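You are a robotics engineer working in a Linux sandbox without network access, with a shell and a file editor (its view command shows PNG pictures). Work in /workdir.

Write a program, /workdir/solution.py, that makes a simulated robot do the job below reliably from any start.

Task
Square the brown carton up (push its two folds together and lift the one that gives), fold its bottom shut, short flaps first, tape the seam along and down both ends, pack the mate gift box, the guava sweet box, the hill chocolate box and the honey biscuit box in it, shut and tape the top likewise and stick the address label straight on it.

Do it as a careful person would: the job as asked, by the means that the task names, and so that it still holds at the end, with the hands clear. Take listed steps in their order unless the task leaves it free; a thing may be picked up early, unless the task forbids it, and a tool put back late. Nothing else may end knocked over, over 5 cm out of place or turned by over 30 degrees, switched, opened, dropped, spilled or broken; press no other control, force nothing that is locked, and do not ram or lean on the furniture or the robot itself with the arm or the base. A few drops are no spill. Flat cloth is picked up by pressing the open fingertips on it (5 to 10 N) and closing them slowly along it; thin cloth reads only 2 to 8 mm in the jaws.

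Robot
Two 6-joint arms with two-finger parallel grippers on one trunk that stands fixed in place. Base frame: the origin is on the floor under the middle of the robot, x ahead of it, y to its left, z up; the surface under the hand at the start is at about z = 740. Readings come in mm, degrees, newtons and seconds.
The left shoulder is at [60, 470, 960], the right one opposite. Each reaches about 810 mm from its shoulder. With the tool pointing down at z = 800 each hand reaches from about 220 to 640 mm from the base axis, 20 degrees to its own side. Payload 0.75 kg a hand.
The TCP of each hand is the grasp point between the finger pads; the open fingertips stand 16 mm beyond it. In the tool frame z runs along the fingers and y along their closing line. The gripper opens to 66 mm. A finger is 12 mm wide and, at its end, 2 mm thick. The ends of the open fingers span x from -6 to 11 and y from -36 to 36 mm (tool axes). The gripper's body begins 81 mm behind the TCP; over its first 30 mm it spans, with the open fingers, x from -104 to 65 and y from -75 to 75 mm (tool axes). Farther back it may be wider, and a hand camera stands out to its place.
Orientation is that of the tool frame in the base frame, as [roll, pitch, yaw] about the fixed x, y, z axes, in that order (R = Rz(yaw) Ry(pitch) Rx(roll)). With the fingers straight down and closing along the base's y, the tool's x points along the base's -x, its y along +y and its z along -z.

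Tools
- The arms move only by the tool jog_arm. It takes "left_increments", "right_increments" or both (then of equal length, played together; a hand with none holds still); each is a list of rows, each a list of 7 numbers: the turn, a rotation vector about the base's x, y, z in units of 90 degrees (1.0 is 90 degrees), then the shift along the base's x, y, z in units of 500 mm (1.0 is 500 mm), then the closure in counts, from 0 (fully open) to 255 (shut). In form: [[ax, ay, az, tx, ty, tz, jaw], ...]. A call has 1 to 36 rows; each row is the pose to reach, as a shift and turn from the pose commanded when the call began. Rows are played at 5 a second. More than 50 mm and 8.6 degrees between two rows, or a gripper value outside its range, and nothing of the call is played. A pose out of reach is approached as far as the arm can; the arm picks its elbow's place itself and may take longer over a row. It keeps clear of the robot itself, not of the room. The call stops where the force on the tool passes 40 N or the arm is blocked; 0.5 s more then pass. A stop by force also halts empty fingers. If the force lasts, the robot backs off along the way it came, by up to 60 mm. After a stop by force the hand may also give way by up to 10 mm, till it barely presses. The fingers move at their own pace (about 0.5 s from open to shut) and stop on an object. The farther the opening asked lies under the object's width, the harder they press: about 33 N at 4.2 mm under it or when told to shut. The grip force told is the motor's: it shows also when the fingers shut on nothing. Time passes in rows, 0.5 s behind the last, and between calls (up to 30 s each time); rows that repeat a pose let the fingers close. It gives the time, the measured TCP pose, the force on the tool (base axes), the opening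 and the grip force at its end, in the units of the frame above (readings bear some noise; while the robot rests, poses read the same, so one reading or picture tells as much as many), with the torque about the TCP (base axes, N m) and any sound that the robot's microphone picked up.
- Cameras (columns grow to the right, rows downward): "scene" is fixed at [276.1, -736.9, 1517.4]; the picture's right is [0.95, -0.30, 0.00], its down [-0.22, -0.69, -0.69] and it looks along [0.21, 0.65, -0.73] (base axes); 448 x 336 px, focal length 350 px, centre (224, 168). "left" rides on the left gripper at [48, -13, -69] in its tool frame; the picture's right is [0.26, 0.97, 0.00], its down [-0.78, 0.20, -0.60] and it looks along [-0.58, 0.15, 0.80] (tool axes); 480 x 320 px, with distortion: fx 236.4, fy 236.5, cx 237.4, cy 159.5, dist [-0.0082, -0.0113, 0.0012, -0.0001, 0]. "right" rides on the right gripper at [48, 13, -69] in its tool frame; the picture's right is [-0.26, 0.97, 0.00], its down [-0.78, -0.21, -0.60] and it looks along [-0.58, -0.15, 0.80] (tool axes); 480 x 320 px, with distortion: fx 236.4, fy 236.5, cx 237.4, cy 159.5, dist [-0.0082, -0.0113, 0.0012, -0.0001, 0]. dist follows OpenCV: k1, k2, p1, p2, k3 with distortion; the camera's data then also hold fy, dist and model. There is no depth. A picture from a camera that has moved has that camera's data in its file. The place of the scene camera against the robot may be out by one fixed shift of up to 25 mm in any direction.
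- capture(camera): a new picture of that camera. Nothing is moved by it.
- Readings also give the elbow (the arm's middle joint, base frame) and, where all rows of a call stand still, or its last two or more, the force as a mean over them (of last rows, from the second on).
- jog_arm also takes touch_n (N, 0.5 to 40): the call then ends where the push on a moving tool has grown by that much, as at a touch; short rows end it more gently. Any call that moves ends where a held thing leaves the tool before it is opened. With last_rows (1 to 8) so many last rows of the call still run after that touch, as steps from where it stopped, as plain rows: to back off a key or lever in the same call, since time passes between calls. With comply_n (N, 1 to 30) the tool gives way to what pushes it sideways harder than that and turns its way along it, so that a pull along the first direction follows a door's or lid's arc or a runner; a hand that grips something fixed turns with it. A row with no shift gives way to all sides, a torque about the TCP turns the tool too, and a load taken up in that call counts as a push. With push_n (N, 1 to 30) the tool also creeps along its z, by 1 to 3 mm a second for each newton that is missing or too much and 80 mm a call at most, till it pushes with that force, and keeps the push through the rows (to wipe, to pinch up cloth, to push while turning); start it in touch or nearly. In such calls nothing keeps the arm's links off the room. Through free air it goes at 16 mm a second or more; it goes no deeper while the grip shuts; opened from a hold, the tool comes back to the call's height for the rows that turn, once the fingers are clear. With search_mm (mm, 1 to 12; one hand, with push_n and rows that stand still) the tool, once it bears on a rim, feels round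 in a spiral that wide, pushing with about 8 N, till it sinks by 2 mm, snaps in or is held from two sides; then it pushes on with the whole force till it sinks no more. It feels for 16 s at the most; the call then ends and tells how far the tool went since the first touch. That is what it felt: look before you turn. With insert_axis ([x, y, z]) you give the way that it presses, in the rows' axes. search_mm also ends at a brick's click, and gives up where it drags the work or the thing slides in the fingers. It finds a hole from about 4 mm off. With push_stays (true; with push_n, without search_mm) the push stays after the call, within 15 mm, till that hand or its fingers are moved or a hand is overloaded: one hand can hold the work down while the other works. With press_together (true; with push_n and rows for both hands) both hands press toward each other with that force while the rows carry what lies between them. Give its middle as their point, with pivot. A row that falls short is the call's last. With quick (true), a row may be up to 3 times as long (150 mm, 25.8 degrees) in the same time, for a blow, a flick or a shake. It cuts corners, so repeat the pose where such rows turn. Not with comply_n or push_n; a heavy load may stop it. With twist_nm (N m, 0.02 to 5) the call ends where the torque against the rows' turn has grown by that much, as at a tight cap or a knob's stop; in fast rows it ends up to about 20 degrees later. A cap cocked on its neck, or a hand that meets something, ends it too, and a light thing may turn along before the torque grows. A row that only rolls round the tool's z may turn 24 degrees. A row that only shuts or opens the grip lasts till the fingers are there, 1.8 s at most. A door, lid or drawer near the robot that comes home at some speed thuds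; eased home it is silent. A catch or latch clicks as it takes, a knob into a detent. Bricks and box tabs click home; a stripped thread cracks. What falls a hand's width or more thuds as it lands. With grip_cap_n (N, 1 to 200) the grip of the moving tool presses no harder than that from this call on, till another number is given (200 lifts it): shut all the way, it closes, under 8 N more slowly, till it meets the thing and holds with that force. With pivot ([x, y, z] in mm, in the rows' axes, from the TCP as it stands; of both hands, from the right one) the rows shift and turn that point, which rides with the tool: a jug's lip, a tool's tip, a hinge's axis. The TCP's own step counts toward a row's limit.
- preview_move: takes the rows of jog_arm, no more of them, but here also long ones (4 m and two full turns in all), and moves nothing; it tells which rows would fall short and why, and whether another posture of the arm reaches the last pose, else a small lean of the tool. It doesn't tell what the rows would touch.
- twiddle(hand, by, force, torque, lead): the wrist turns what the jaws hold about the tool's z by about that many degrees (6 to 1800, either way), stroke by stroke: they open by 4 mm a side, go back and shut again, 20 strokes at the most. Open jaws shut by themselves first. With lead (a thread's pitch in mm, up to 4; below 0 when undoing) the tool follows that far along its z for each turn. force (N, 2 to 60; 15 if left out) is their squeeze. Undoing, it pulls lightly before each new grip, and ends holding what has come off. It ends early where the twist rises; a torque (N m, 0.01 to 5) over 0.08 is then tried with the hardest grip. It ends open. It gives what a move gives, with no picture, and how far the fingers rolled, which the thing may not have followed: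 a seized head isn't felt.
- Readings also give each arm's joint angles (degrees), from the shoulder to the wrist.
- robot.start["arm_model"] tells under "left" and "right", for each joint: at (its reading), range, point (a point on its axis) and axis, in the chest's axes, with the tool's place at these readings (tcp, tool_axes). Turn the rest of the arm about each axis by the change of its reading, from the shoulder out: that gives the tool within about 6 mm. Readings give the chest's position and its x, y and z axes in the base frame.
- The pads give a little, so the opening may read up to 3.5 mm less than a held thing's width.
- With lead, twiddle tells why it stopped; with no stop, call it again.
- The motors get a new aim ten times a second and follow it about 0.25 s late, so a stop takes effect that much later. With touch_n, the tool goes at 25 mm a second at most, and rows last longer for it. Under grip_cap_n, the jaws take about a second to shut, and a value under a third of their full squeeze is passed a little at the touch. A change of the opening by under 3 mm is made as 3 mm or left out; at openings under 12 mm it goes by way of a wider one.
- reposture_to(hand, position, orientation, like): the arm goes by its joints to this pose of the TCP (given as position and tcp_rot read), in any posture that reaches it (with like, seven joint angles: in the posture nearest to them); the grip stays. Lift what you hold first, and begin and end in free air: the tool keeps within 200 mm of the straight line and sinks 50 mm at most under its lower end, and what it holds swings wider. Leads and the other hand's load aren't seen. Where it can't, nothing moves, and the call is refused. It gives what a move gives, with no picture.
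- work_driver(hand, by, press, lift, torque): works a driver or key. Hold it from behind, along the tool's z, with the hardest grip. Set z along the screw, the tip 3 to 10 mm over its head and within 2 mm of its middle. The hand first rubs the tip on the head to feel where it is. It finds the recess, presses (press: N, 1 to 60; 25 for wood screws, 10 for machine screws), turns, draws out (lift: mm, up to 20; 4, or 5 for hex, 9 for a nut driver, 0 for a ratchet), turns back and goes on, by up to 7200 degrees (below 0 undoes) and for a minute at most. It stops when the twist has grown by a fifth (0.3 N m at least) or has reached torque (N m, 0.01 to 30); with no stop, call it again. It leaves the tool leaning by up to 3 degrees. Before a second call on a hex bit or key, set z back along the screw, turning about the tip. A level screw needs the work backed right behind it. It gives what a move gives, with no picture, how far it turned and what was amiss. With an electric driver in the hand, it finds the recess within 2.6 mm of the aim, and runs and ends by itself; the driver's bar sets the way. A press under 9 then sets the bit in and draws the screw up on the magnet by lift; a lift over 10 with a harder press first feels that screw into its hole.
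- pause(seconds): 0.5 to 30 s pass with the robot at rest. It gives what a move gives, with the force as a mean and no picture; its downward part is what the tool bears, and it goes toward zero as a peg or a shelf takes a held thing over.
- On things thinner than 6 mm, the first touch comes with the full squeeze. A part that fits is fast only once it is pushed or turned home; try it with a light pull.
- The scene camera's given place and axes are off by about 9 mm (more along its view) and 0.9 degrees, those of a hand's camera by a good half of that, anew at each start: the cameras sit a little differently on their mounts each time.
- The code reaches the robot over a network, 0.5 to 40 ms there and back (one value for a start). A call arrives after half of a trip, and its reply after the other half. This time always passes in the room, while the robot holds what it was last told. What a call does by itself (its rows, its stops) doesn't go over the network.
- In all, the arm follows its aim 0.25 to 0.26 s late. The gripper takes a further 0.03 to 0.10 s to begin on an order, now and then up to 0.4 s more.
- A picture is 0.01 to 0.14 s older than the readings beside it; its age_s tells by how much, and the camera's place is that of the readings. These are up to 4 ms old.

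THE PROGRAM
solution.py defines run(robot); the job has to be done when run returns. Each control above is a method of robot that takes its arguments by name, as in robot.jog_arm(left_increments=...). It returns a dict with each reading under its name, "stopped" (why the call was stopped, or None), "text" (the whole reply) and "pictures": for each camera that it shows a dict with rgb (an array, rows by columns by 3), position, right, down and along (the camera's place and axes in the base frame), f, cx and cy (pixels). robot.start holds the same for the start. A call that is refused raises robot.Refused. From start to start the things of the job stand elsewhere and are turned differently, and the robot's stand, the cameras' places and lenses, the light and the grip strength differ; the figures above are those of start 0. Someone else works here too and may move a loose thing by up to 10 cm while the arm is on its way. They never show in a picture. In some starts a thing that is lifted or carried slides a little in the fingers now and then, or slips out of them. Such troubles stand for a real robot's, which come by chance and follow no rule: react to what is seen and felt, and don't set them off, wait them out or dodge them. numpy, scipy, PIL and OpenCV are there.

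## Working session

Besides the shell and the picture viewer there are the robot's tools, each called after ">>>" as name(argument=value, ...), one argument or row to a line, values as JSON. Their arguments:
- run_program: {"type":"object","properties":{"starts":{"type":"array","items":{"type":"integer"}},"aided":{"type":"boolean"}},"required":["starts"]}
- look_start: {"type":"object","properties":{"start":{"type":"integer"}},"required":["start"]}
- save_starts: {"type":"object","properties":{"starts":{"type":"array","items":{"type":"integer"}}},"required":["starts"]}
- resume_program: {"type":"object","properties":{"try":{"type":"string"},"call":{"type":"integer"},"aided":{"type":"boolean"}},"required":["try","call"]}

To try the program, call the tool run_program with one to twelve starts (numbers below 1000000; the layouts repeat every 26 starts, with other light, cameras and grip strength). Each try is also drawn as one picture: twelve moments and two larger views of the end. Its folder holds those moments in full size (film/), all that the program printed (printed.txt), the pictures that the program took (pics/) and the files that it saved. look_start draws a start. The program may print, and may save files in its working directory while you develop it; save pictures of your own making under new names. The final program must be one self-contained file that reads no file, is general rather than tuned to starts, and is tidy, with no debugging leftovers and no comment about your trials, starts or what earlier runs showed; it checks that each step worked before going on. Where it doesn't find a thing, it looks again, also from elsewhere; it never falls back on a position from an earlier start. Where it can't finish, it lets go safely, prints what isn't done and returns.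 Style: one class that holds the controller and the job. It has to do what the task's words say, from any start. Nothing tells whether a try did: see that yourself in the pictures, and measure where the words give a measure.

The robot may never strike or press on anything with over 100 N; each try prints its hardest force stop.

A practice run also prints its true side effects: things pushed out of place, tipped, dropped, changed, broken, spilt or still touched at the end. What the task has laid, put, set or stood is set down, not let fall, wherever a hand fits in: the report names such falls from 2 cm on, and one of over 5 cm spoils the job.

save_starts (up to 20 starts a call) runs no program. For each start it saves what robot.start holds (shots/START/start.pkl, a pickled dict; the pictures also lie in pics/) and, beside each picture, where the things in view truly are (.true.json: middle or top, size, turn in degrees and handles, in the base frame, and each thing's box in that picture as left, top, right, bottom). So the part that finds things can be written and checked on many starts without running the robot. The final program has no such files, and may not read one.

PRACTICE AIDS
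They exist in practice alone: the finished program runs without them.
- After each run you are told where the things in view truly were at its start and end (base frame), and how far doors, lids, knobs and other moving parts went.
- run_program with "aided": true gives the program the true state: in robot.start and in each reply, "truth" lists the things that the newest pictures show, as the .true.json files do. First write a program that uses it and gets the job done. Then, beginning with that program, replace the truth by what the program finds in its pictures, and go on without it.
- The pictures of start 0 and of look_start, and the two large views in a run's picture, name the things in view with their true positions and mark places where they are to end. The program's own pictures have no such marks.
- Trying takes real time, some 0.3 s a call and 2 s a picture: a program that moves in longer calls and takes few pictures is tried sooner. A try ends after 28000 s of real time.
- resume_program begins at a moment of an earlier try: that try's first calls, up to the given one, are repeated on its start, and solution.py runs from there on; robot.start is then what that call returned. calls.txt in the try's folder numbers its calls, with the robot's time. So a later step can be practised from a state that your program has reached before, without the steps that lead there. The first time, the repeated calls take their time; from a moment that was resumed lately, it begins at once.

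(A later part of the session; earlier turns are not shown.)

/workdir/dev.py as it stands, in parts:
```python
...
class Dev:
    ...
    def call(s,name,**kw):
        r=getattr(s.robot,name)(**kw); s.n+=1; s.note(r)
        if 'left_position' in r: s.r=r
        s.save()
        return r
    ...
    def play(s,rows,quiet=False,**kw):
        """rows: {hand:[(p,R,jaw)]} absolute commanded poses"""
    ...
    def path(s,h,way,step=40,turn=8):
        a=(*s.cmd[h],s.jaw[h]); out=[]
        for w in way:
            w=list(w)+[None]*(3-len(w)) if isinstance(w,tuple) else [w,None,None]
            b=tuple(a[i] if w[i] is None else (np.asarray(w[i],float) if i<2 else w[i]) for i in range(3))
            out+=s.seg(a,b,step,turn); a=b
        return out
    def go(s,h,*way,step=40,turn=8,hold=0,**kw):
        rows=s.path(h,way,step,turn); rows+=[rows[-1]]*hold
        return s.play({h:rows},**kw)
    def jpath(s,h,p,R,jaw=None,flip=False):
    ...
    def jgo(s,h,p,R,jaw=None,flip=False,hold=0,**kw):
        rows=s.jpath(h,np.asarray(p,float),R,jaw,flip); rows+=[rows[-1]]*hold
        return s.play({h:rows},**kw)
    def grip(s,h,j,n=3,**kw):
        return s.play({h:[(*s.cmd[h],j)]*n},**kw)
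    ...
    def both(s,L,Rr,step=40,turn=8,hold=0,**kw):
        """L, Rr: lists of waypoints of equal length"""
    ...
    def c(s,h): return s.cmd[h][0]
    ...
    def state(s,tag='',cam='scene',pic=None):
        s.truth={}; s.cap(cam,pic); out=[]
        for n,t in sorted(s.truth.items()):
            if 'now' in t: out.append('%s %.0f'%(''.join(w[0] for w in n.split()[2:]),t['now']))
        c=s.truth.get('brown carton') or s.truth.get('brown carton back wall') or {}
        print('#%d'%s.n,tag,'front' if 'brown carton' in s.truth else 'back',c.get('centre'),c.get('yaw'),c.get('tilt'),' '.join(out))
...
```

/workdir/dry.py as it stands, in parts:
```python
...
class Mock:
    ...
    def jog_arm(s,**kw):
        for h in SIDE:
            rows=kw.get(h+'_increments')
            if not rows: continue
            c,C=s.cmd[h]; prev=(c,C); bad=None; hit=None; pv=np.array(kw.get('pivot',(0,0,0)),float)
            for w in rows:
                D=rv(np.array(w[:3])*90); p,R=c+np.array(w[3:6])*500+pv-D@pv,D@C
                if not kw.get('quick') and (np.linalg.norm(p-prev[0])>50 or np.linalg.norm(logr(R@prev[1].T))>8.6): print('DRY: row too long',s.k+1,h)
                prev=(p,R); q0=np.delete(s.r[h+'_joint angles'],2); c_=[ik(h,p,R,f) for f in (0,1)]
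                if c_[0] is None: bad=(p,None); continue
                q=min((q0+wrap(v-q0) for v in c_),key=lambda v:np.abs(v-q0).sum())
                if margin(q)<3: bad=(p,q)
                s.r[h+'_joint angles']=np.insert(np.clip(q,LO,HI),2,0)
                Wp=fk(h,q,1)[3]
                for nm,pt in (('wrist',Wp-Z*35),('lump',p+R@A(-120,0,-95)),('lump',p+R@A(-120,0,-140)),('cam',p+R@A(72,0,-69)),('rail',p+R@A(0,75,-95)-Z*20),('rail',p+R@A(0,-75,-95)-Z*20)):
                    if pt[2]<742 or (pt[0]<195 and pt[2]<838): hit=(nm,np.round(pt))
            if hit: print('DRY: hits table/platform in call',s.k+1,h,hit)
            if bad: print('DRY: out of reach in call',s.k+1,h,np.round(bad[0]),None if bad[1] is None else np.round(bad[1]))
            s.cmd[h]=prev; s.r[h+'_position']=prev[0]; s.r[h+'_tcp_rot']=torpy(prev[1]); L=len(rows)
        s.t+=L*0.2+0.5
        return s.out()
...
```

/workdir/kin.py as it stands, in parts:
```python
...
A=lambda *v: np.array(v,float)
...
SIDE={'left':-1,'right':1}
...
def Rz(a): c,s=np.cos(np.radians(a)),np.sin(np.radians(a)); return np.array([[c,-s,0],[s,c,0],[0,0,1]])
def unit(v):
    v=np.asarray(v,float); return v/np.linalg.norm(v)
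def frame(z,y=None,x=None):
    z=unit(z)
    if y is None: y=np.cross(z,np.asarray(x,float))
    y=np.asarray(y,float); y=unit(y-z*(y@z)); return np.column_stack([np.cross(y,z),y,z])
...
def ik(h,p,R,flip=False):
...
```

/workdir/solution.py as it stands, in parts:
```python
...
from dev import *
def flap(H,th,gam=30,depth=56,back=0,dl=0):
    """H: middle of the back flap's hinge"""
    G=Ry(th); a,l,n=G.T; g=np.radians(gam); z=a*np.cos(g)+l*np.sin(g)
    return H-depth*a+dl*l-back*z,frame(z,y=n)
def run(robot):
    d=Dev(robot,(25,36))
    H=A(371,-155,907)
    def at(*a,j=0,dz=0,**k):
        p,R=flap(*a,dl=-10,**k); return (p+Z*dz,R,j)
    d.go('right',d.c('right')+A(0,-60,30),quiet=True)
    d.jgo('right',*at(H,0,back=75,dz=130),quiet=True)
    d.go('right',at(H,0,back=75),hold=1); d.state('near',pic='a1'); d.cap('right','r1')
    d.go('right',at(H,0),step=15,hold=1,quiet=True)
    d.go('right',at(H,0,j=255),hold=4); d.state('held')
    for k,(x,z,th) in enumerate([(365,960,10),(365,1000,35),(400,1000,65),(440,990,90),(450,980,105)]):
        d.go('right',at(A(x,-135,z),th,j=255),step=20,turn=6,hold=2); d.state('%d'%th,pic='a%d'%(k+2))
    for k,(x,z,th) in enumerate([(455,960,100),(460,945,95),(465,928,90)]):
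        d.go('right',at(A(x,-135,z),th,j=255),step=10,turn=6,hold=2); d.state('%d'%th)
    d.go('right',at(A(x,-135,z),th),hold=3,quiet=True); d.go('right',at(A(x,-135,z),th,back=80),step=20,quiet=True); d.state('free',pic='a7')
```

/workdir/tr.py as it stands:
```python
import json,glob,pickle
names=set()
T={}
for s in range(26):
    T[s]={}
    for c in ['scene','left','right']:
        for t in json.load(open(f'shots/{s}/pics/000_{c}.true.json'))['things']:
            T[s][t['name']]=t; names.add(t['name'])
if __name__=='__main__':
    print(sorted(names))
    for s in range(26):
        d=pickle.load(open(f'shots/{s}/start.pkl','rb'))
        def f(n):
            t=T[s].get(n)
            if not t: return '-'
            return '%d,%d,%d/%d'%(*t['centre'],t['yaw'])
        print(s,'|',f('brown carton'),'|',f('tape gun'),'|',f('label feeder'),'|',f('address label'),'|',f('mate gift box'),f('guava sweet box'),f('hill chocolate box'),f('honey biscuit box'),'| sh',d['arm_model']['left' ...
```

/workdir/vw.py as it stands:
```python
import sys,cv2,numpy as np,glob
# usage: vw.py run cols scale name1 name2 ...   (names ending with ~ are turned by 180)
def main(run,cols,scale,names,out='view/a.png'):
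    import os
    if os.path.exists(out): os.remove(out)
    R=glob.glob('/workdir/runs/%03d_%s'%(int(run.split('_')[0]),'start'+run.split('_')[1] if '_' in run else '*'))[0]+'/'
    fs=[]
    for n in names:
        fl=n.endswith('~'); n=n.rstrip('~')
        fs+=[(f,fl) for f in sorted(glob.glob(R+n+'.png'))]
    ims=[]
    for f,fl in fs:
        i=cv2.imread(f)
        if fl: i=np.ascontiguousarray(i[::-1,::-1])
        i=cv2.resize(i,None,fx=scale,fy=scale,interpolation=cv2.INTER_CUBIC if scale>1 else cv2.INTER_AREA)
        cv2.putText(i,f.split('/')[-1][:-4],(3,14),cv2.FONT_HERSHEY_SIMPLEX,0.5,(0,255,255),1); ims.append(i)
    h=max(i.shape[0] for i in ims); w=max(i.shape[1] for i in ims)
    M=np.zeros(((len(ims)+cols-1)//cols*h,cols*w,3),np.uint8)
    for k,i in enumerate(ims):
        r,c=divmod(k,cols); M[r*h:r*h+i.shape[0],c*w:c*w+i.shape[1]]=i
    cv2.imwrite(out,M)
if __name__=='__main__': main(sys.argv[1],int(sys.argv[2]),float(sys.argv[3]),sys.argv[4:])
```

```bash
cd /workdir; sed -i "s/p+R@A(0,75,-95)-Z\*20/p+R@A(0,75,-95)-Z*20*(1-abs(R[2,1]))/; s/p+R@A(0,-75,-95)-Z\*20/p+R@A(0,-75,-95)-Z*20*(1-abs(R[2,1]))/" dry.py
cat > /tmp/s.py <<'E'
import sys; sys.path.insert(0,'/workdir')
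from solution import *
def f(q): return None if q is None else np.round(q).astype(int)
for gam in (15,30,45):
  print(gam)
  for H,th,b in ((A(371,-155,907),10,60),(A(371,-155,907),10,0),(A(365,-135,1000),35,0),(A(400,-135,1000),65,0),(A(450,-135,980),105,0),(A(465,-135,928),90,0)):
    p,R=flap(H,th,gam,back=b); print('  ',th,f(ik('right',p,R)),f(ik('right',p,R,1)),f(ik('right',p,R@Rz(180)))[5])
E
python3 /tmp/s.py
```

```text
15
   10 [  88   14  143 -102   74 -110] [ 88  14 143  78 -74  70] 70
   10 [  76   18  138 -114   70 -109] [ 76  18 138  66 -70  71] 71
   35 [  70   -6  120  -66   46 -167] [ 70  -6 120 114 -46  13] 13
   65 [ 50   2  94 -10  57 141] [ 50   2  94 170 -57 -39] -39
   105 [ 32  42  33  22 108 130] [  32   42   33 -158 -108  -50] -50
   90 [ 35  28  65  13  78 123] [  35   28   65 -167  -78  -57] -57
30
   10 [  79   10  155 -128   72  -97] [ 79  10 155  52 -72  83] 83
   10 [  68   16  146 -139   68  -97] [ 68  16 146  41 -68  83] 83
   35 [  63  -12  129  -76   25 -161] [ 63 -12 129 104 -25  19] 19
   65 [ 44  -3 104   9  42 123] [  44   -3  104 -171  -42  -57] -57
   105 [ 28  31  55  33  91 123] [  28   31   55 -147  -91  -57] -57
   90 [ 30  23  77  28  66 112] [  30   23   77 -152  -66  -68] -68
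45
   10 [  60   10  162 -165   75  -85] [ 60  10 162  15 -75  95] 95
   10 [  56   16  151 -169   70  -86] [ 56  16 151  11 -70  94] 94
   35 [  53  -15  135 -159    7  -84] [ 53 -15 135  21  -7  96] 96
   65 [ 37  -5 111  42  35  90] [  37   -5  111 -138  -35  -90] -90
   105 [ 24  26  71  47  79 112] [  24   26   71 -133  -79  -68] -68
   90 [26 21 87 48 59 95] [  26   21   87 -132  -59  -85] -85
```

```bash
cd /workdir; sed -i "s/gam=30,depth=56/gam=20,depth=64/; s/frame(z,y=n)/frame(z,y=-n)/; s/at(H,0,back=75,dz=130)/at(H,8,back=55,dz=130)/; s/at(H,0,back=75)/at(H,8,back=55,dz=-12)/; s/d.go('right',at(H,0),step/d.go('right',at(H,5,dz=-4),step/; s/(450,980,105)/(440,980,105)/; s/(455,960,100),(460,945,95),(465,928,90)/(445,960,100),(450,945,95),(455,928,90)/" solution.py; python3 dry.py 13 25 36
```

```text
calls 27 time 26 pics 12
```

>>> resume_program(
  try="025_start13",
  call=36,
  aided=true,
)

```text
start 13: the program ran to its end; ended at 68 s after 27 calls; force stops 0; side effects: none; picture: runs/031_start13/film.png
truly, at the start (base frame, mm): brown carton middle [417.0, -67.0, 742.0], turned -90.0 degrees; mate gift box middle [360.0, 134.0, 760.0], turned 50.0 degrees; brown carton inside top [372.0, -67.0, 828.0], turned -90.0 degrees; guava sweet box middle [309.0, 264.0, 757.0], turned -138.0 degrees; hill chocolate box middle [490.0, 172.0, 753.0], turned -16.0 degrees; honey biscuit box middle [434.0, 314.0, 760.0], turned -30.0 degrees; address label middle [613.0, 115.0, 815.0], turned -76.0 degrees; brown carton left bottom flap middle [327.0, -31.0, 749.0], turned to 0.0 degrees (shut 90.0, open 0.0); brown carton front bottom flap middle [323.0, -66.0, 742.0], turned to 0.0 degrees (shut 90.0, open 0.0); brown carton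 left wall middle [417.0, -32.0, 749.0], turned to 2.0 degrees (shut 90.0, open 0.0); brown carton left top flap middle [507.0, -32.0, 749.0], turned to 0.0 degrees (shut 90.0, open 0.0); brown carton back bottom flap middle [322.0, -236.0, 752.0], turned to 0.0 degrees (shut 90.0, open 0.0); brown carton front top flap middle [510.0, -68.0, 742.0], turned to 0.0 degrees (shut 90.0, open 0.0); brown carton back wall middle [416.0, -237.0, 752.0], turned to 178.0 degrees (shut 90.0, open 0.0); brown carton back top flap middle [509.0, -237.0, 752.0], turned to 0.0 degrees (shut 90.0, open 0.0); label feeder middle [638.0, 121.0, 777.0], turned -76.0 degrees
truly, at the end (base frame, mm): brown carton middle [275.0, -98.0, 876.0], turned -90.0 degrees; mate gift box middle [360.0, 134.0, 760.0], turned 50.0 degrees; brown carton inside top [361.0, -98.0, 921.0], turned -90.0 degrees; guava sweet box middle [309.0, 264.0, 757.0], turned -138.0 degrees; hill chocolate box middle [490.0, 172.0, 753.0], turned -16.0 degrees; honey biscuit box middle [434.0, 314.0, 760.0], turned -30.0 degrees; address label middle [613.0, 115.0, 815.0], turned -76.0 degrees; brown carton back bottom flap middle [441.0, -146.0, 970.0], turned to -0.3 degrees (shut 90.0, open 0.0); brown carton right bottom flap middle [358.0, -244.0, 966.0], turned to -0.0 degrees (shut 90.0, open 0.0); brown carton back wall middle [441.0, -146.0, 876.0], turned to 106.8 degrees (shut 90.0, open 0.0); brown carton left bottom flap middle [358.0, 0.0, 966.0], turned to -0.0 degrees (shut 90.0, open 0.0); brown carton front bottom flap middle [275.0, -98.0, 970.0], turned to -0.0 degrees (shut 90.0, open 0.0); brown carton right wall middle [358.0, -244.0, 876.0], turned to 73.2 degrees (shut 90.0, open 0.0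); brown carton left wall middle [358.0, 0.0, 876.0], turned to 73.2 degrees (shut 90.0, open 0.0); brown carton back top flap middle [440.0, -146.0, 783.0], turned to 1.5 degrees (shut 90.0, open 0.0); brown carton left top flap middle [358.0, 0.0, 787.0], turned to -0.0 degrees (shut 90.0, open 0.0)
truly, parts that move: brown carton left bottom flap turns from 90 (shut) to 0 (open) degrees: 0 at the start, 0 to 0 on the way, -0 at the end; brown carton front bottom flap turns from 90 (shut) to 0 (open) degrees: 0 at the start, 0 to 0 on the way, -0 at the end; brown carton left wall turns from 90 (shut) to 0 (open) degrees: 2 at the start, 2 to 73.8 on the way, 73.2 at the end; brown carton left top flap turns from 90 (shut) to 0 (open) degrees: 0 at the start, 0 to 0 on the way, -0 at the end; brown carton back bottom flap turns from 90 (shut) to 0 (open) degrees: 0 at the start, -3.3 to 3.8 on the way, -0.3 at the end; brown carton front top flap turns from 90 (shut) to 0 (open) degrees: 0 at the start, 0 to 0.9 on the way, 0.9 at the end; brown carton back wall turns from 90 (shut) to 0 (open) degrees: 178 at the start, 106.2 to 178 on the way, 106.8 at the end; brown carton back top flap turns from 90 (shut) to 0 (open) degrees: 0 at the start, 0 to 3.5 on the way, 1.5 at the end
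#39  r p [ 259.5 -181.3  914.5] e [3.1 2.5 3.4] [-1.2  1.9  1. ] F [-1.5 -0.8  2.7] w 66.0 q [  86   14  149 -112   74   76]
#40 near front [422.0, -101.0, 742.0] -90.0 0 bbf 0 btf 0 bw 109 fbf 0 lbf -0 ltf -0 lw 71 rbf -0 rtf -0 rw 71
#43  r p [ 308.1 -164.5  908.9] e [1.1 0.5 1.9] [-2.3  1.9  1.2] F [-1.6 -2.9  4. ] w 2.8 q [  75   24  144 -125   80   78]
#44 held front [423.0, -101.0, 742.0] -90.0 0 bbf -1 btf 0 bw 109 fbf 0 ftf 1 lbf -0 ltf -0 lw 71 rbf -0
#45  r p [ 305.4 -146.2  963.2] e [ 3.4 -1.2 -7.9] [-2.5  2.3  1.1] F [ 0.6 -0.5 -5.9] w 2.5 q [  76    6  139 -113   60   59]
#46 10 front [379.0, -93.0, 773.0] -90.0 13 bbf -0 btf 0 bw 106 fbf 0 lbf -0 ltf -0 lw 74 rbf -0 rw 74
#47  r p [ 313.1 -143.1 1026.3] e [  0.5   1.9 -10.4] [-2.   2.4  1.1] F [-0.5  1.1 -4.2] w 2.5 q [ 68 -10 124 -63  39   8]
#48 35 front [312.0, -92.0, 820.0] -91.0 35 bbf -2 btf 0 bw 106 fbf 0 lbf -0 ltf -0 lw 74 rbf -0 rw 74
#49  r p [ 372.3 -142.6 1052.3] e [-0.7  2.4 -5.7] [-0.3  2.3  1.7] F [-4.4 -4.  -3.5] w 2.5 q [ 47  -1  97  -1  54 -48]
#50 65 front [272.0, -90.0, 870.0] -91.0 64 bbf -3 btf 0 bw 107 fbf 0 lbf -0 lw 73 rbf -0 rtf -0 rw 73
#51  r p [ 440.1 -142.8 1047.9] e [ 0.1  2.2 -6.1] [-0.   2.3  1. ] F [-7.  -4.4 -4.3] w 2.5 q [ 34  22  64  18  85 -57]
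#52 90 front [273.0, -90.0, 923.0] -91.0 89 bbf -3 btf 0 bw 107 fbf 0 lbf -0 lw 73 rbf -0 rtf -0 rw 73
#53  r p [ 457.5 -142.7 1036. ] e [ 0.9  2.3 -5.8] [0.4 2.2 0.8] F [-9.3 -5.2 -4.5] w 2.5 q [ 30  37  44  27 103 -53]
#54 105 front [264.0, -89.0, 956.0] -91.0 103 bbf -3 btf 0 bw 107 fbf 0 lbf -0 lw 73 rbf -0 rtf -0 rw 73
#55  r p [ 461.7 -143.8 1008.1] e [  5.6   1.2 -14.9] [-0.2  3.5  0. ] F [11.7  6.3  0.9] w 2.8 q [ 30  34  54  24  94 -56]
#56 100 front [275.0, -89.0, 915.0] -92.0 99 bbf -3 btf 0 bw 107 fbf 0 lbf -0 lw 73 rbf -0 rtf -0 rw 73
#57  r p [ 460.4 -144.8  999. ] e [ 4.8  0.2 -9.8] [0.2 3.  0.3] F [8.9 4.4 3. ] w 2.5 q [ 31  29  63  21  85 -59]
#58 95 front [280.0, -91.0, 896.0] -91.0 96 bbf -2 btf 0 bw 107 fbf 0 lbf -0 lw 73 rbf -0 rtf -0 rw 73
#59  r p [ 465.8 -151.   994.8] e [10.8 -6.   2.8] [ 0.9  1.9 -0.5] F [ 6.5 -0.3  9.2] w 2.8 q [ 31  25  70  19  76 -61]
#60 90 front [290.0, -95.0, 898.0] -91.0 98 bbf 4 btf 4 bw 107 fbf 0 lbf -0 lw 73 rbf -0 rtf -0 rw 73
#63 free front [275.0, -98.0, 876.0] -90.0 90 bbf -0 btf 2 bw 107 fbf -0 lbf -0 ltf -0 lw 73 rbf -0 rw 73
```

```bash
cd /workdir; python3 vw.py 31 3 1 r1 'a?'
```

```text
(no output)
```

View /workdir/view/a.png

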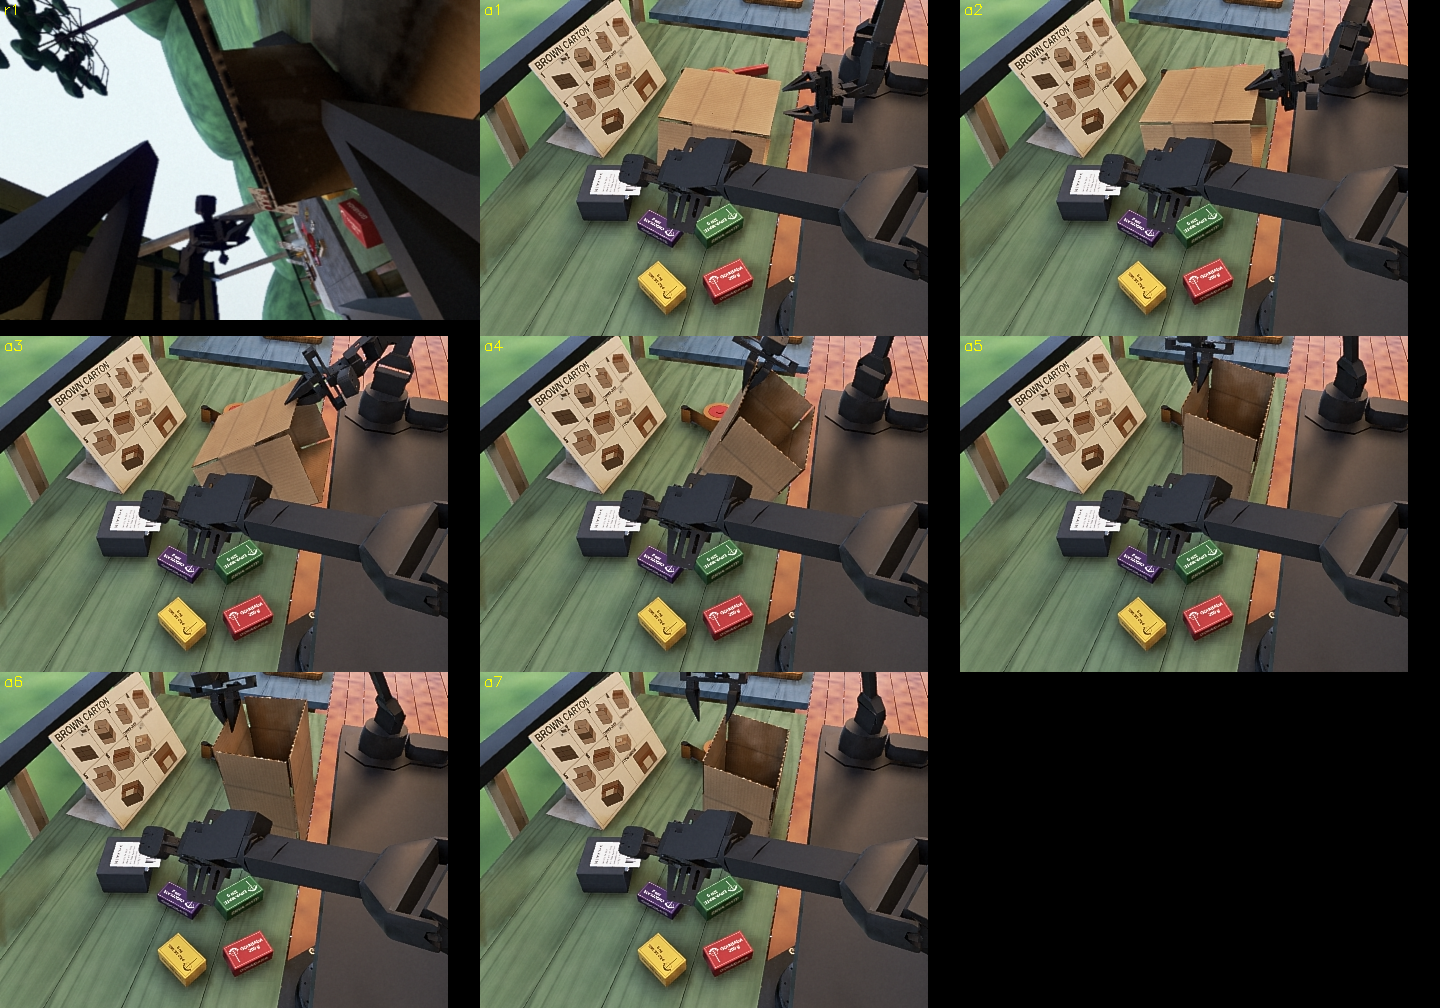

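```bash
cd /workdir; cat > solution.py <<'E'
import sys; sys.path.insert(0,'/workdir')
from dev import *
def run(robot):
    d=Dev(robot,(31,63))
    C=A(358,-122,923)
    def at(h,a,off=0,r=60,tau=30,dz=0):
        i=Y*SIDE[h]; a,tau=np.radians([a,tau])
        f=Z*np.cos(a)+i*np.sin(a); n=-i*np.cos(a)+Z*np.sin(a)
        R=frame(i*np.sin(tau)-Z*np.cos(tau),x=i)
        return (C-122*i+r*f+(off+6)*n+Z*dz-R@A(0,0,16),R,255)
    d.go('right',d.c('right')+A(0,-60,10),quiet=True)
    d.play({h:d.jpath(h,*at(h,0,45,dz=90)) for h in SIDE},quiet=True)
    d.both(*[[at(h,0,25)] for h in SIDE],hold=1); d.state('near',pic='a1')
    for k,a in enumerate((15,40,65,90)):
        d.both(*[[at(h,a-12),at(h,a)] for h in SIDE],step=8,hold=2); d.state('%d'%a,pic='a%d'%(k+2))
    d.both(*[[at(h,a) for a in (75,60,45,30)]+[at(h,20,15)] for h in SIDE],step=10,hold=2,quiet=True); d.state('back',pic='a6')
    d.call('pause',seconds=5); d.state('later')
E
python3 dry.py 13 31 63
```

```text
calls 16 time 22 pics 7
```

>>> resume_program(
  try="031_start13",
  call=63,
  aided=true,
)

```text
start 13: the program ran to its end; ended at 91 s after 16 calls; force stops 0; side effects: none; picture: runs/032_start13/film.png
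truly, at the start (base frame, mm): brown carton middle [417.0, -67.0, 742.0], turned -90.0 degrees; mate gift box middle [360.0, 134.0, 760.0], turned 50.0 degrees; brown carton inside top [372.0, -67.0, 828.0], turned -90.0 degrees; guava sweet box middle [309.0, 264.0, 757.0], turned -138.0 degrees; hill chocolate box middle [490.0, 172.0, 753.0], turned -16.0 degrees; honey biscuit box middle [434.0, 314.0, 760.0], turned -30.0 degrees; address label middle [613.0, 115.0, 815.0], turned -76.0 degrees; brown carton left bottom flap middle [327.0, -31.0, 749.0], turned to 0.0 degrees (shut 90.0, open 0.0); brown carton front bottom flap middle [323.0, -66.0, 742.0], turned to 0.0 degrees (shut 90.0, open 0.0); brown carton left wall middle [417.0, -32.0, 749.0], turned to 2.0 degrees (shut 90.0, open 0.0); brown carton left top flap middle [507.0, -32.0, 749.0], turned to 0.0 degrees (shut 90.0, open 0.0); brown carton back bottom flap middle [322.0, -236.0, 752.0], turned to 0.0 degrees (shut 90.0, open 0.0); brown carton front top flap middle [510.0, -68.0, 742.0], turned to 0.0 degrees (shut 90.0, open 0.0); brown carton back wall middle [416.0, -237.0, 752.0], turned to 178.0 degrees (shut 90.0, open 0.0); brown carton back top flap middle [509.0, -237.0, 752.0], turned to 0.0 degrees (shut 90.0, open 0.0); label feeder middle [638.0, 121.0, 777.0], turned -76.0 degrees
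truly, at the end (base frame, mm): brown carton middle [266.0, -124.0, 876.0], turned -41.0 degrees; mate gift box middle [360.0, 134.0, 760.0], turned 50.0 degrees; guava sweet box middle [309.0, 264.0, 757.0], turned -138.0 degrees; hill chocolate box middle [490.0, 172.0, 753.0], turned -16.0 degrees; honey biscuit box middle [434.0, 314.0, 760.0], turned -30.0 degrees; address label middle [613.0, 115.0, 815.0], turned -76.0 degrees; brown carton left bottom flap middle [260.0, -27.0, 966.0], turned to 1.3 degrees (shut 90.0, open 0.0); brown carton right bottom flap middle [442.0, -186.0, 966.0], turned to 1.3 degrees (shut 90.0, open 0.0); brown carton back bottom flap middle [436.0, -89.0, 970.0], turned to -0.4 degrees (shut 90.0, open 0.0); brown carton left wall middle [260.0, -26.0, 876.0], turned to 51.5 degrees (shut 90.0, open 0.0); brown carton front bottom flap middle [266.0, -124.0, 970.0], turned to -0.5 degrees (shut 90.0, open 0.0); brown carton right wall middle [442.0, -187.0, 876.0], turned to 51.5 degrees (shut 90.0, open 0.0); brown carton back wall middle [435.0, -89.0, 876.0], turned to 128.5 degrees (shut 90.0, open 0.0); brown carton left top flap middle [260.0, -26.0, 787.0], turned to -0.0 degrees (shut 90.0, open 0.0); brown carton right top flap middle [442.0, -187.0, 787.0], turned to -0.0 degrees (shut 90.0, open 0.0); brown carton back top flap middle [435.0, -89.0, 783.0], turned to -0.1 degrees (shut 90.0, open 0.0)
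truly, parts that move: brown carton left bottom flap turns from 90 (shut) to 0 (open) degrees: 0 at the start, 0 to 2.1 on the way, 1.3 at the end; brown carton front bottom flap turns from 90 (shut) to 0 (open) degrees: 0 at the start, -0.5 to 0 on the way, -0.5 at the end; brown carton left wall turns from 90 (shut) to 0 (open) degrees: 2 at the start, 2 to 73.8 on the way, 51.5 at the end; brown carton left top flap turns from 90 (shut) to 0 (open) degrees: 0 at the start, 0 to 0 on the way, -0 at the end; brown carton back bottom flap turns from 90 (shut) to 0 (open) degrees: 0 at the start, -3.3 to 3.8 on the way, -0.4 at the end; brown carton front top flap turns from 90 (shut) to 0 (open) degrees: 0 at the start, 0 to 1.4 on the way, 1.1 at the end; brown carton back wall turns from 90 (shut) to 0 (open) degrees: 178 at the start, 106.2 to 178 on the way, 128.5 at the end; brown carton back top flap turns from 90 (shut) to 0 (open) degrees: 0 at the start, -0.1 to 3.5 on the way, -0.1 at the end
#66  l p [ 360.4   39.8 1000.6] e [2.4 0.8 3.7] [ 2.  -1.   0.8] F [ 0.5 -0.9  3.3] w 0.0 q [ 49  18  81  20  60 132]
#66  r p [ 361.1 -281.7 1000.4] e [3.1 1.3 3.5] [-1.7 -1.  -0.7] F [0.3 0.1 2.9] w 0.0 q [ 18  -7 114  29  65  97]
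#67 near front [275.0, -98.0, 876.0] -90.0 90 bbf -0 btf 2 bw 107 fbf -0 lbf -0 ltf -0 lw 73 rbf -0 rtf -0 rw 73
#68  l p [360.5   2.1 992.5] e [ 2.5  3.8 -3.9] [ 2.7 -0.3  0.5] F [-5.3  8.4 -2.1] w 0.0 q [ 52  25  71  18  62 136]
#68  r p [ 357.7 -243.1  993.9] e [-0.3 -0.8 -2.5] [-2.  -0.4 -0.4] F [-4.7 -3.8 -1.2] w 0.0 q [ 24  -4 112  29  62 103]
#69 15 front [278.0, -105.0, 876.0] -71.0 90 bbf -0 bw 120 fbf -0 ftf 1 lbf 2 ltf -0 lw 60 rbf 3 rtf -0 rw 60
#70  l p [362.5 -21.8 983.5] e [ 4.5  4.2 -3.2] [ 2.7 -0.4  0.6] F [-5.5  8.9 -2.2] w 0.0 q [ 53  30  66  17  63 138]
#70  r p [ 357.5 -219.9  983.9] e [-0.5 -1.9 -2.8] [-2.  -0.4 -0.5] F [-4.5 -4.  -1.1] w 0.0 q [ 28  -2 111  28  59 106]
#71 40 front [287.0, -101.0, 876.0] -57.0 90 bbf -0 bw 139 fbf -0 ftf 1 lbf 2 ltf -0 lw 41 rbf 3 rtf -0 rw 41
#72  l p [362.7 -38.8 963.6] e [ 4.7  5.  -4.1] [ 2.9 -0.3  0.6] F [-5.2 10.  -1.5] w 0.0 q [ 54  34  63  17  62 140]
#72  r p [ 361.  -202.5  968.6] e [ 3.  -2.3  0.9] [-1.9 -1.  -0.7] F [-1.4 -3.1  2.5] w 0.0 q [ 30   1 111  29  55 106]
#73 65 front [282.0, -98.0, 876.0] -48.0 90 bbf -0 bw 149 fbf -0 lbf 2 ltf -0 lw 31 rbf 2 rtf -0 rw 31
#74  l p [364.1 -49.5 944.6] e [6.1 2.5 1.7] [ 2.3 -0.8  0.9] F [1.1 0.5 2.7] w 0.0 q [ 55  36  63  17  58 140]
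#74  r p [ 362.2 -192.5  945.9] e [ 4.2 -0.5  3. ] [-1.7 -1.2 -1.1] F [ 1.  -1.2  3.4] w 0.0 q [ 32   4 112  30  51 105]
#75 90 front [279.0, -92.0, 876.0] -45.0 90 bbf -0 bw 155 fbf -0 lbf 2 ltf -0 lw 25 rbf 2 rtf -0 rw 25
#77 back front [266.0, -124.0, 876.0] -41.0 90 bbf -0 btf -0 bw 128 fbf -0 lbf 1 ltf -0 lw 52 rbf 1 rtf -0 rw 52
#79 later front [266.0, -124.0, 876.0] -41.0 90 bbf -0 btf -0 bw 128 fbf -0 lbf 1 ltf -0 lw 52 rbf 1 rtf -0 rw 52
```

```bash
cd /workdir; python3 vw.py 32 3 1 'a?'
```

```text
(no output)
```

View /workdir/view/a.png

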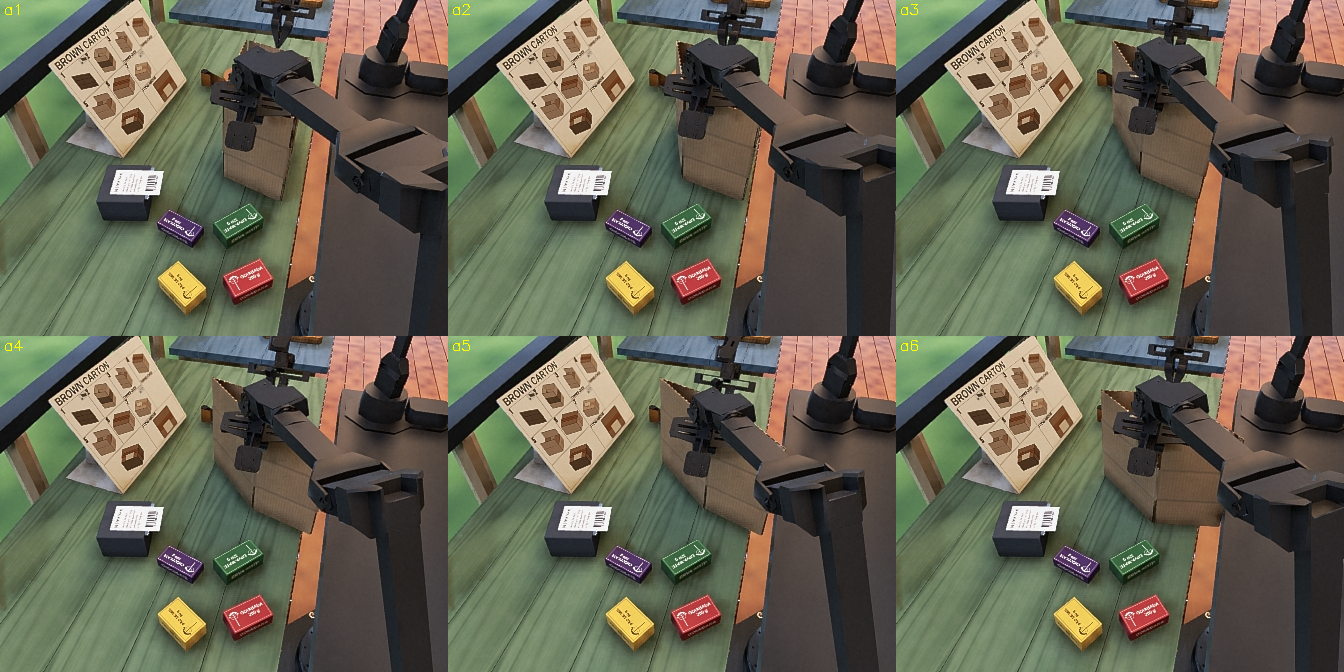

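```bash
cd /workdir; cat > solution.py <<'E'
import sys; sys.path.insert(0,'/workdir')
from dev import *
def run(robot):
    d=Dev(robot,(31,63))
    C=A(358,-122,923)
    def at(h,a,off=0,r=60,tau=30,dz=0,yaw=0):
        i=Y*SIDE[h]; a,tau=np.radians([a,tau])
        f=Z*np.cos(a)+i*np.sin(a); n=-i*np.cos(a)+Z*np.sin(a)
        R=Rz(yaw)@frame(i*np.sin(tau)-Z*np.cos(tau),x=i)
        return (C-122*i+r*f+(off+6)*n+Z*dz-R@A(0,0,16),R,0)
    d.go('right',d.c('right')+A(0,-60,10),quiet=True)
    d.play({h:d.jpath(h,*at(h,0,45,dz=90)) for h in SIDE},quiet=True)
    d.both(*[[at(h,0,25)] for h in SIDE],hold=1,quiet=True); d.state('near',pic='a1')
    for k,a in enumerate((5,20,40,65,90)):
        d.both(*[[at(h,a-12),at(h,a)] for h in SIDE],step=8,hold=2); d.state('%d'%a,pic='a%d'%(k+2))
    d.both(*[[at(h,a) for a in (75,60,45,30)]+[at(h,20,15)] for h in SIDE],step=10,hold=2,quiet=True); d.state('back',pic='a7')
    d.call('pause',seconds=5); d.state('later')
E
python3 dry.py 13 31 63
```

```text
calls 18 time 24 pics 8
```

>>> resume_program(
  try="031_start13",
  call=63,
  aided=true,
)

```text
start 13: the program ran to its end; ended at 92 s after 18 calls; force stops 0; side effects: parcel front bottom is still touched; parcel right bottom is still touched; parcel does not stay where it was left; picture: runs/033_start13/film.png
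truly, at the start (base frame, mm): brown carton middle [417.0, -67.0, 742.0], turned -90.0 degrees; mate gift box middle [360.0, 134.0, 760.0], turned 50.0 degrees; brown carton inside top [372.0, -67.0, 828.0], turned -90.0 degrees; guava sweet box middle [309.0, 264.0, 757.0], turned -138.0 degrees; hill chocolate box middle [490.0, 172.0, 753.0], turned -16.0 degrees; honey biscuit box middle [434.0, 314.0, 760.0], turned -30.0 degrees; address label middle [613.0, 115.0, 815.0], turned -76.0 degrees; brown carton left bottom flap middle [327.0, -31.0, 749.0], turned to 0.0 degrees (shut 90.0, open 0.0); brown carton front bottom flap middle [323.0, -66.0, 742.0], turned to 0.0 degrees (shut 90.0, open 0.0); brown carton left wall middle [417.0, -32.0, 749.0], turned to 2.0 degrees (shut 90.0, open 0.0); brown carton left top flap middle [507.0, -32.0, 749.0], turned to 0.0 degrees (shut 90.0, open 0.0); brown carton back bottom flap middle [322.0, -236.0, 752.0], turned to 0.0 degrees (shut 90.0, open 0.0); brown carton front top flap middle [510.0, -68.0, 742.0], turned to 0.0 degrees (shut 90.0, open 0.0); brown carton back wall middle [416.0, -237.0, 752.0], turned to 178.0 degrees (shut 90.0, open 0.0); brown carton back top flap middle [509.0, -237.0, 752.0], turned to 0.0 degrees (shut 90.0, open 0.0); label feeder middle [638.0, 121.0, 777.0], turned -76.0 degrees
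truly, at the end (base frame, mm): brown carton middle [292.0, -198.0, 889.0], turned -25.0 degrees; mate gift box middle [360.0, 134.0, 760.0], turned 50.0 degrees; guava sweet box middle [309.0, 264.0, 757.0], turned -138.0 degrees; hill chocolate box middle [490.0, 172.0, 753.0], turned -16.0 degrees; honey biscuit box middle [434.0, 314.0, 760.0], turned -30.0 degrees; address label middle [613.0, 115.0, 815.0], turned -76.0 degrees; brown carton front bottom flap middle [286.0, -188.0, 982.0], turned to -1.3 degrees (shut 90.0, open 0.0); brown carton right bottom flap middle [471.0, -196.0, 991.0], turned to 1.0 degrees (shut 90.0, open 0.0); brown carton back bottom flap middle [437.0, -102.0, 981.0], turned to -0.4 degrees (shut 90.0, open 0.0); brown carton left bottom flap middle [254.0, -94.0, 964.0], turned to 1.4 degrees (shut 90.0, open 0.0); brown carton back wall middle [443.0, -113.0, 888.0], turned to 126.2 degrees (shut 90.0, open 0.0); brown carton left wall middle [259.0, -104.0, 875.0], turned to 53.8 degrees (shut 90.0, open 0.0); brown carton front top flap middle [298.0, -209.0, 796.0], turned to -0.0 degrees (shut 90.0, open 0.0); brown carton back top flap middle [449.0, -125.0, 795.0], turned to 0.8 degrees (shut 90.0, open 0.0); brown carton left top flap middle [264.0, -115.0, 786.0], turned to -0.0 degrees (shut 90.0, open 0.0); red tape gun middle [469.0, -462.0, 769.0], turned 33.0 degrees
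truly, parts that move: brown carton left bottom flap turns from 90 (shut) to 0 (open) degrees: 0 at the start, 0 to 2.2 on the way, 1.4 at the end; brown carton front bottom flap turns from 90 (shut) to 0 (open) degrees: 0 at the start, -1.3 to 0 on the way, -1.3 at the end; brown carton left wall turns from 90 (shut) to 0 (open) degrees: 2 at the start, 2 to 73.2 on the way, 53.8 at the end; brown carton left top flap turns from 90 (shut) to 0 (open) degrees: 0 at the start, 0 to 0 on the way, -0 at the end; brown carton back bottom flap turns from 90 (shut) to 0 (open) degrees: 0 at the start, -0.4 to 0 on the way, -0.4 at the end; brown carton front top flap turns from 90 (shut) to 0 (open) degrees: 0 at the start, -1.1 to 1.5 on the way, -0 at the end; brown carton back wall turns from 90 (shut) to 0 (open) degrees: 178 at the start, 106.8 to 178 on the way, 126.2 at the end; brown carton back top flap turns from 90 (shut) to 0 (open) degrees: 0 at the start, 0 to 1.5 on the way, 0.8 at the end
#67 near front [275.0, -98.0, 876.0] -90.0 90 bbf -0 bw 107 fbf -0 ftf 2 lbf -0 ltf -0 lw 73 rbf -0 rtf -0
#68  l p [360.6  12.6 994.7] e [ 2.6  3.9 -2.5] [ 2.7 -0.5  0.8] F [-5.3  8.1 -2. ] w 66.0 q [ 51  24  74  19  61 136]
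#68  r p [ 357.5 -253.9  994.9] e [-0.5 -1.2 -2.3] [-1.8 -0.5 -0.6] F [-4.6 -3.6 -1.3] w 66.0 q [ 22  -5 113  29  63 101]
#69 5 front [275.0, -118.0, 876.0] -76.0 90 bbf -0 bw 107 fbf -0 ftf 1 lbf 2 ltf -0 lw 73 rbf 2 rw 73
#70  l p [359.8  -3.7 991.9] e [ 1.8  3.2 -3.4] [ 2.8 -0.4  0.6] F [-5.6  8.2 -2.2] w 66.0 q [ 52  26  70  18  62 137]
#70  r p [ 357.8 -238.6  993.9] e [-0.2 -1.5 -1.4] [-1.8 -0.5 -0.8] F [-4.  -4.  -1.2] w 66.0 q [ 25  -4 112  29  62 104]
#71 20 front [275.0, -129.0, 876.0] -55.0 90 bbf -0 btf 1 bw 121 fbf -0 ftf 1 lbf 2 ltf -0 lw 59 rbf 2
#72  l p [360.7 -22.7 982.8] e [ 2.7  3.3 -3.9] [ 2.8 -0.4  0.6] F [-5.7  9.6 -2.2] w 66.0 q [ 53  30  66  17  62 139]
#72  r p [ 358.5 -220.6  984.8] e [ 0.5 -2.6 -1.9] [-1.8 -0.6 -0.8] F [-3.7 -3.9 -0.6] w 66.0 q [ 28  -2 111  29  59 106]
#73 40 front [287.0, -133.0, 876.0] -38.0 90 bbf -0 btf 1 bw 135 fbf -0 ftf 1 lbf 2 ltf -0 lw 45 rbf 2
#74  l p [360.9 -39.7 963.7] e [ 2.9  4.1 -4. ] [ 2.9 -0.4  0.6] F [-5.3  9.3 -1.1] w 66.0 q [ 54  34  63  17  61 140]
#74  r p [ 361.8 -202.3  970.6] e [ 3.8 -2.1  2.9] [-1.5 -1.4 -1. ] F [-1.9 -3.9  3.5] w 66.0 q [ 30   1 111  29  55 106]
#75 65 front [291.0, -137.0, 876.0] -27.0 90 bbf -0 btf 1 bw 144 fbf -1 ftf -0 lbf 2 ltf -0 lw 36 rbf 2
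#76  l p [362.4 -49.5 943. ] e [4.4 2.5 0.1] [ 2.5 -0.8  1. ] F [0.4 1.2 2.1] w 66.0 q [ 55  36  63  17  58 140]
#76  r p [ 364.8 -191.7  948.3] e [6.8 0.3 5.4] [-1.2 -1.7 -1.4] F [ 0.8 -1.3  5.9] w 66.0 q [ 32   4 112  31  50 105]
#77 90 front [289.0, -137.0, 876.0] -21.0 90 bbf -0 btf 1 bw 150 fbf -1 ftf -1 lbf 2 ltf -0 lw 30 rbf 2
#79 back front [293.0, -198.0, 889.0] -25.0 95 bbf -0 btf 1 bw 126 fbf -1 ftf -0 lbf 1 ltf -0 lw 54 rbf 1
#81 later front [292.0, -198.0, 889.0] -25.0 95 bbf -0 btf 1 bw 126 fbf -1 ftf -0 lbf 1 ltf -0 lw 54 rbf 1
```

```bash
cd /workdir; cat >> dev.py <<'E'
def flappose(H,out,a,gam,r=64,dl=0,back=0,cam=1):
    """pinch of a standing flap with hinge middle H, outward normal out, folded inward by a;
    the hand leans by gam toward Z x out, its camera to that side (cam=1) or the other"""
    out=unit(out); l=np.cross(Z,out); a,g=np.radians([a,gam]); f=Z*np.cos(a)-out*np.sin(a)
    z=-f*np.cos(g)-l*np.sin(g)
    return H+r*f+dl*l-back*z,frame(z,x=cam*l)
E
cat > solution.py <<'E'
import sys; sys.path.insert(0,'/workdir')
from dev import *
def run(robot):
    d=Dev(robot,(31,63))
    B=A(450,-146,927)
    d.go('right',flappose(B,X,0,-20,dl=-40,back=50,cam=-1),quiet=True)
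    d.go('right',flappose(B,X,0,-20,dl=-40,cam=-1),step=15,quiet=True); d.grip('right',255,4); d.state('r')
    H=A(362,0,923); o=A(0.289,0.957,0)
    d.jgo('left',*flappose(H,o,-10,20,back=60),quiet=True)
    d.go('left',flappose(H,o,-5,20),step=15,quiet=True); d.grip('left',255,4); d.state('l',pic='a1')
    H=A(366,-24,923)
    d.go('left',flappose(H,Y,0,20),step=10,hold=2); d.state('sq',pic='a2')
    for k,aa in enumerate(((10,20,30),(45,60),(75,90))):
        for a in aa:
            d.go('left',flappose(H,Y,-a,20),step=10,turn=5,hold=2); print('   M',d.r['left_moment']); d.state('%d'%a)
        d.grip('left',0,4,quiet=True); d.state('open',pic='a%d'%(k+3))
        d.grip('left',255,4,quiet=True)
E
python3 dry.py 13 31 63
```

```text
calls 33 time 28 pics 13
```

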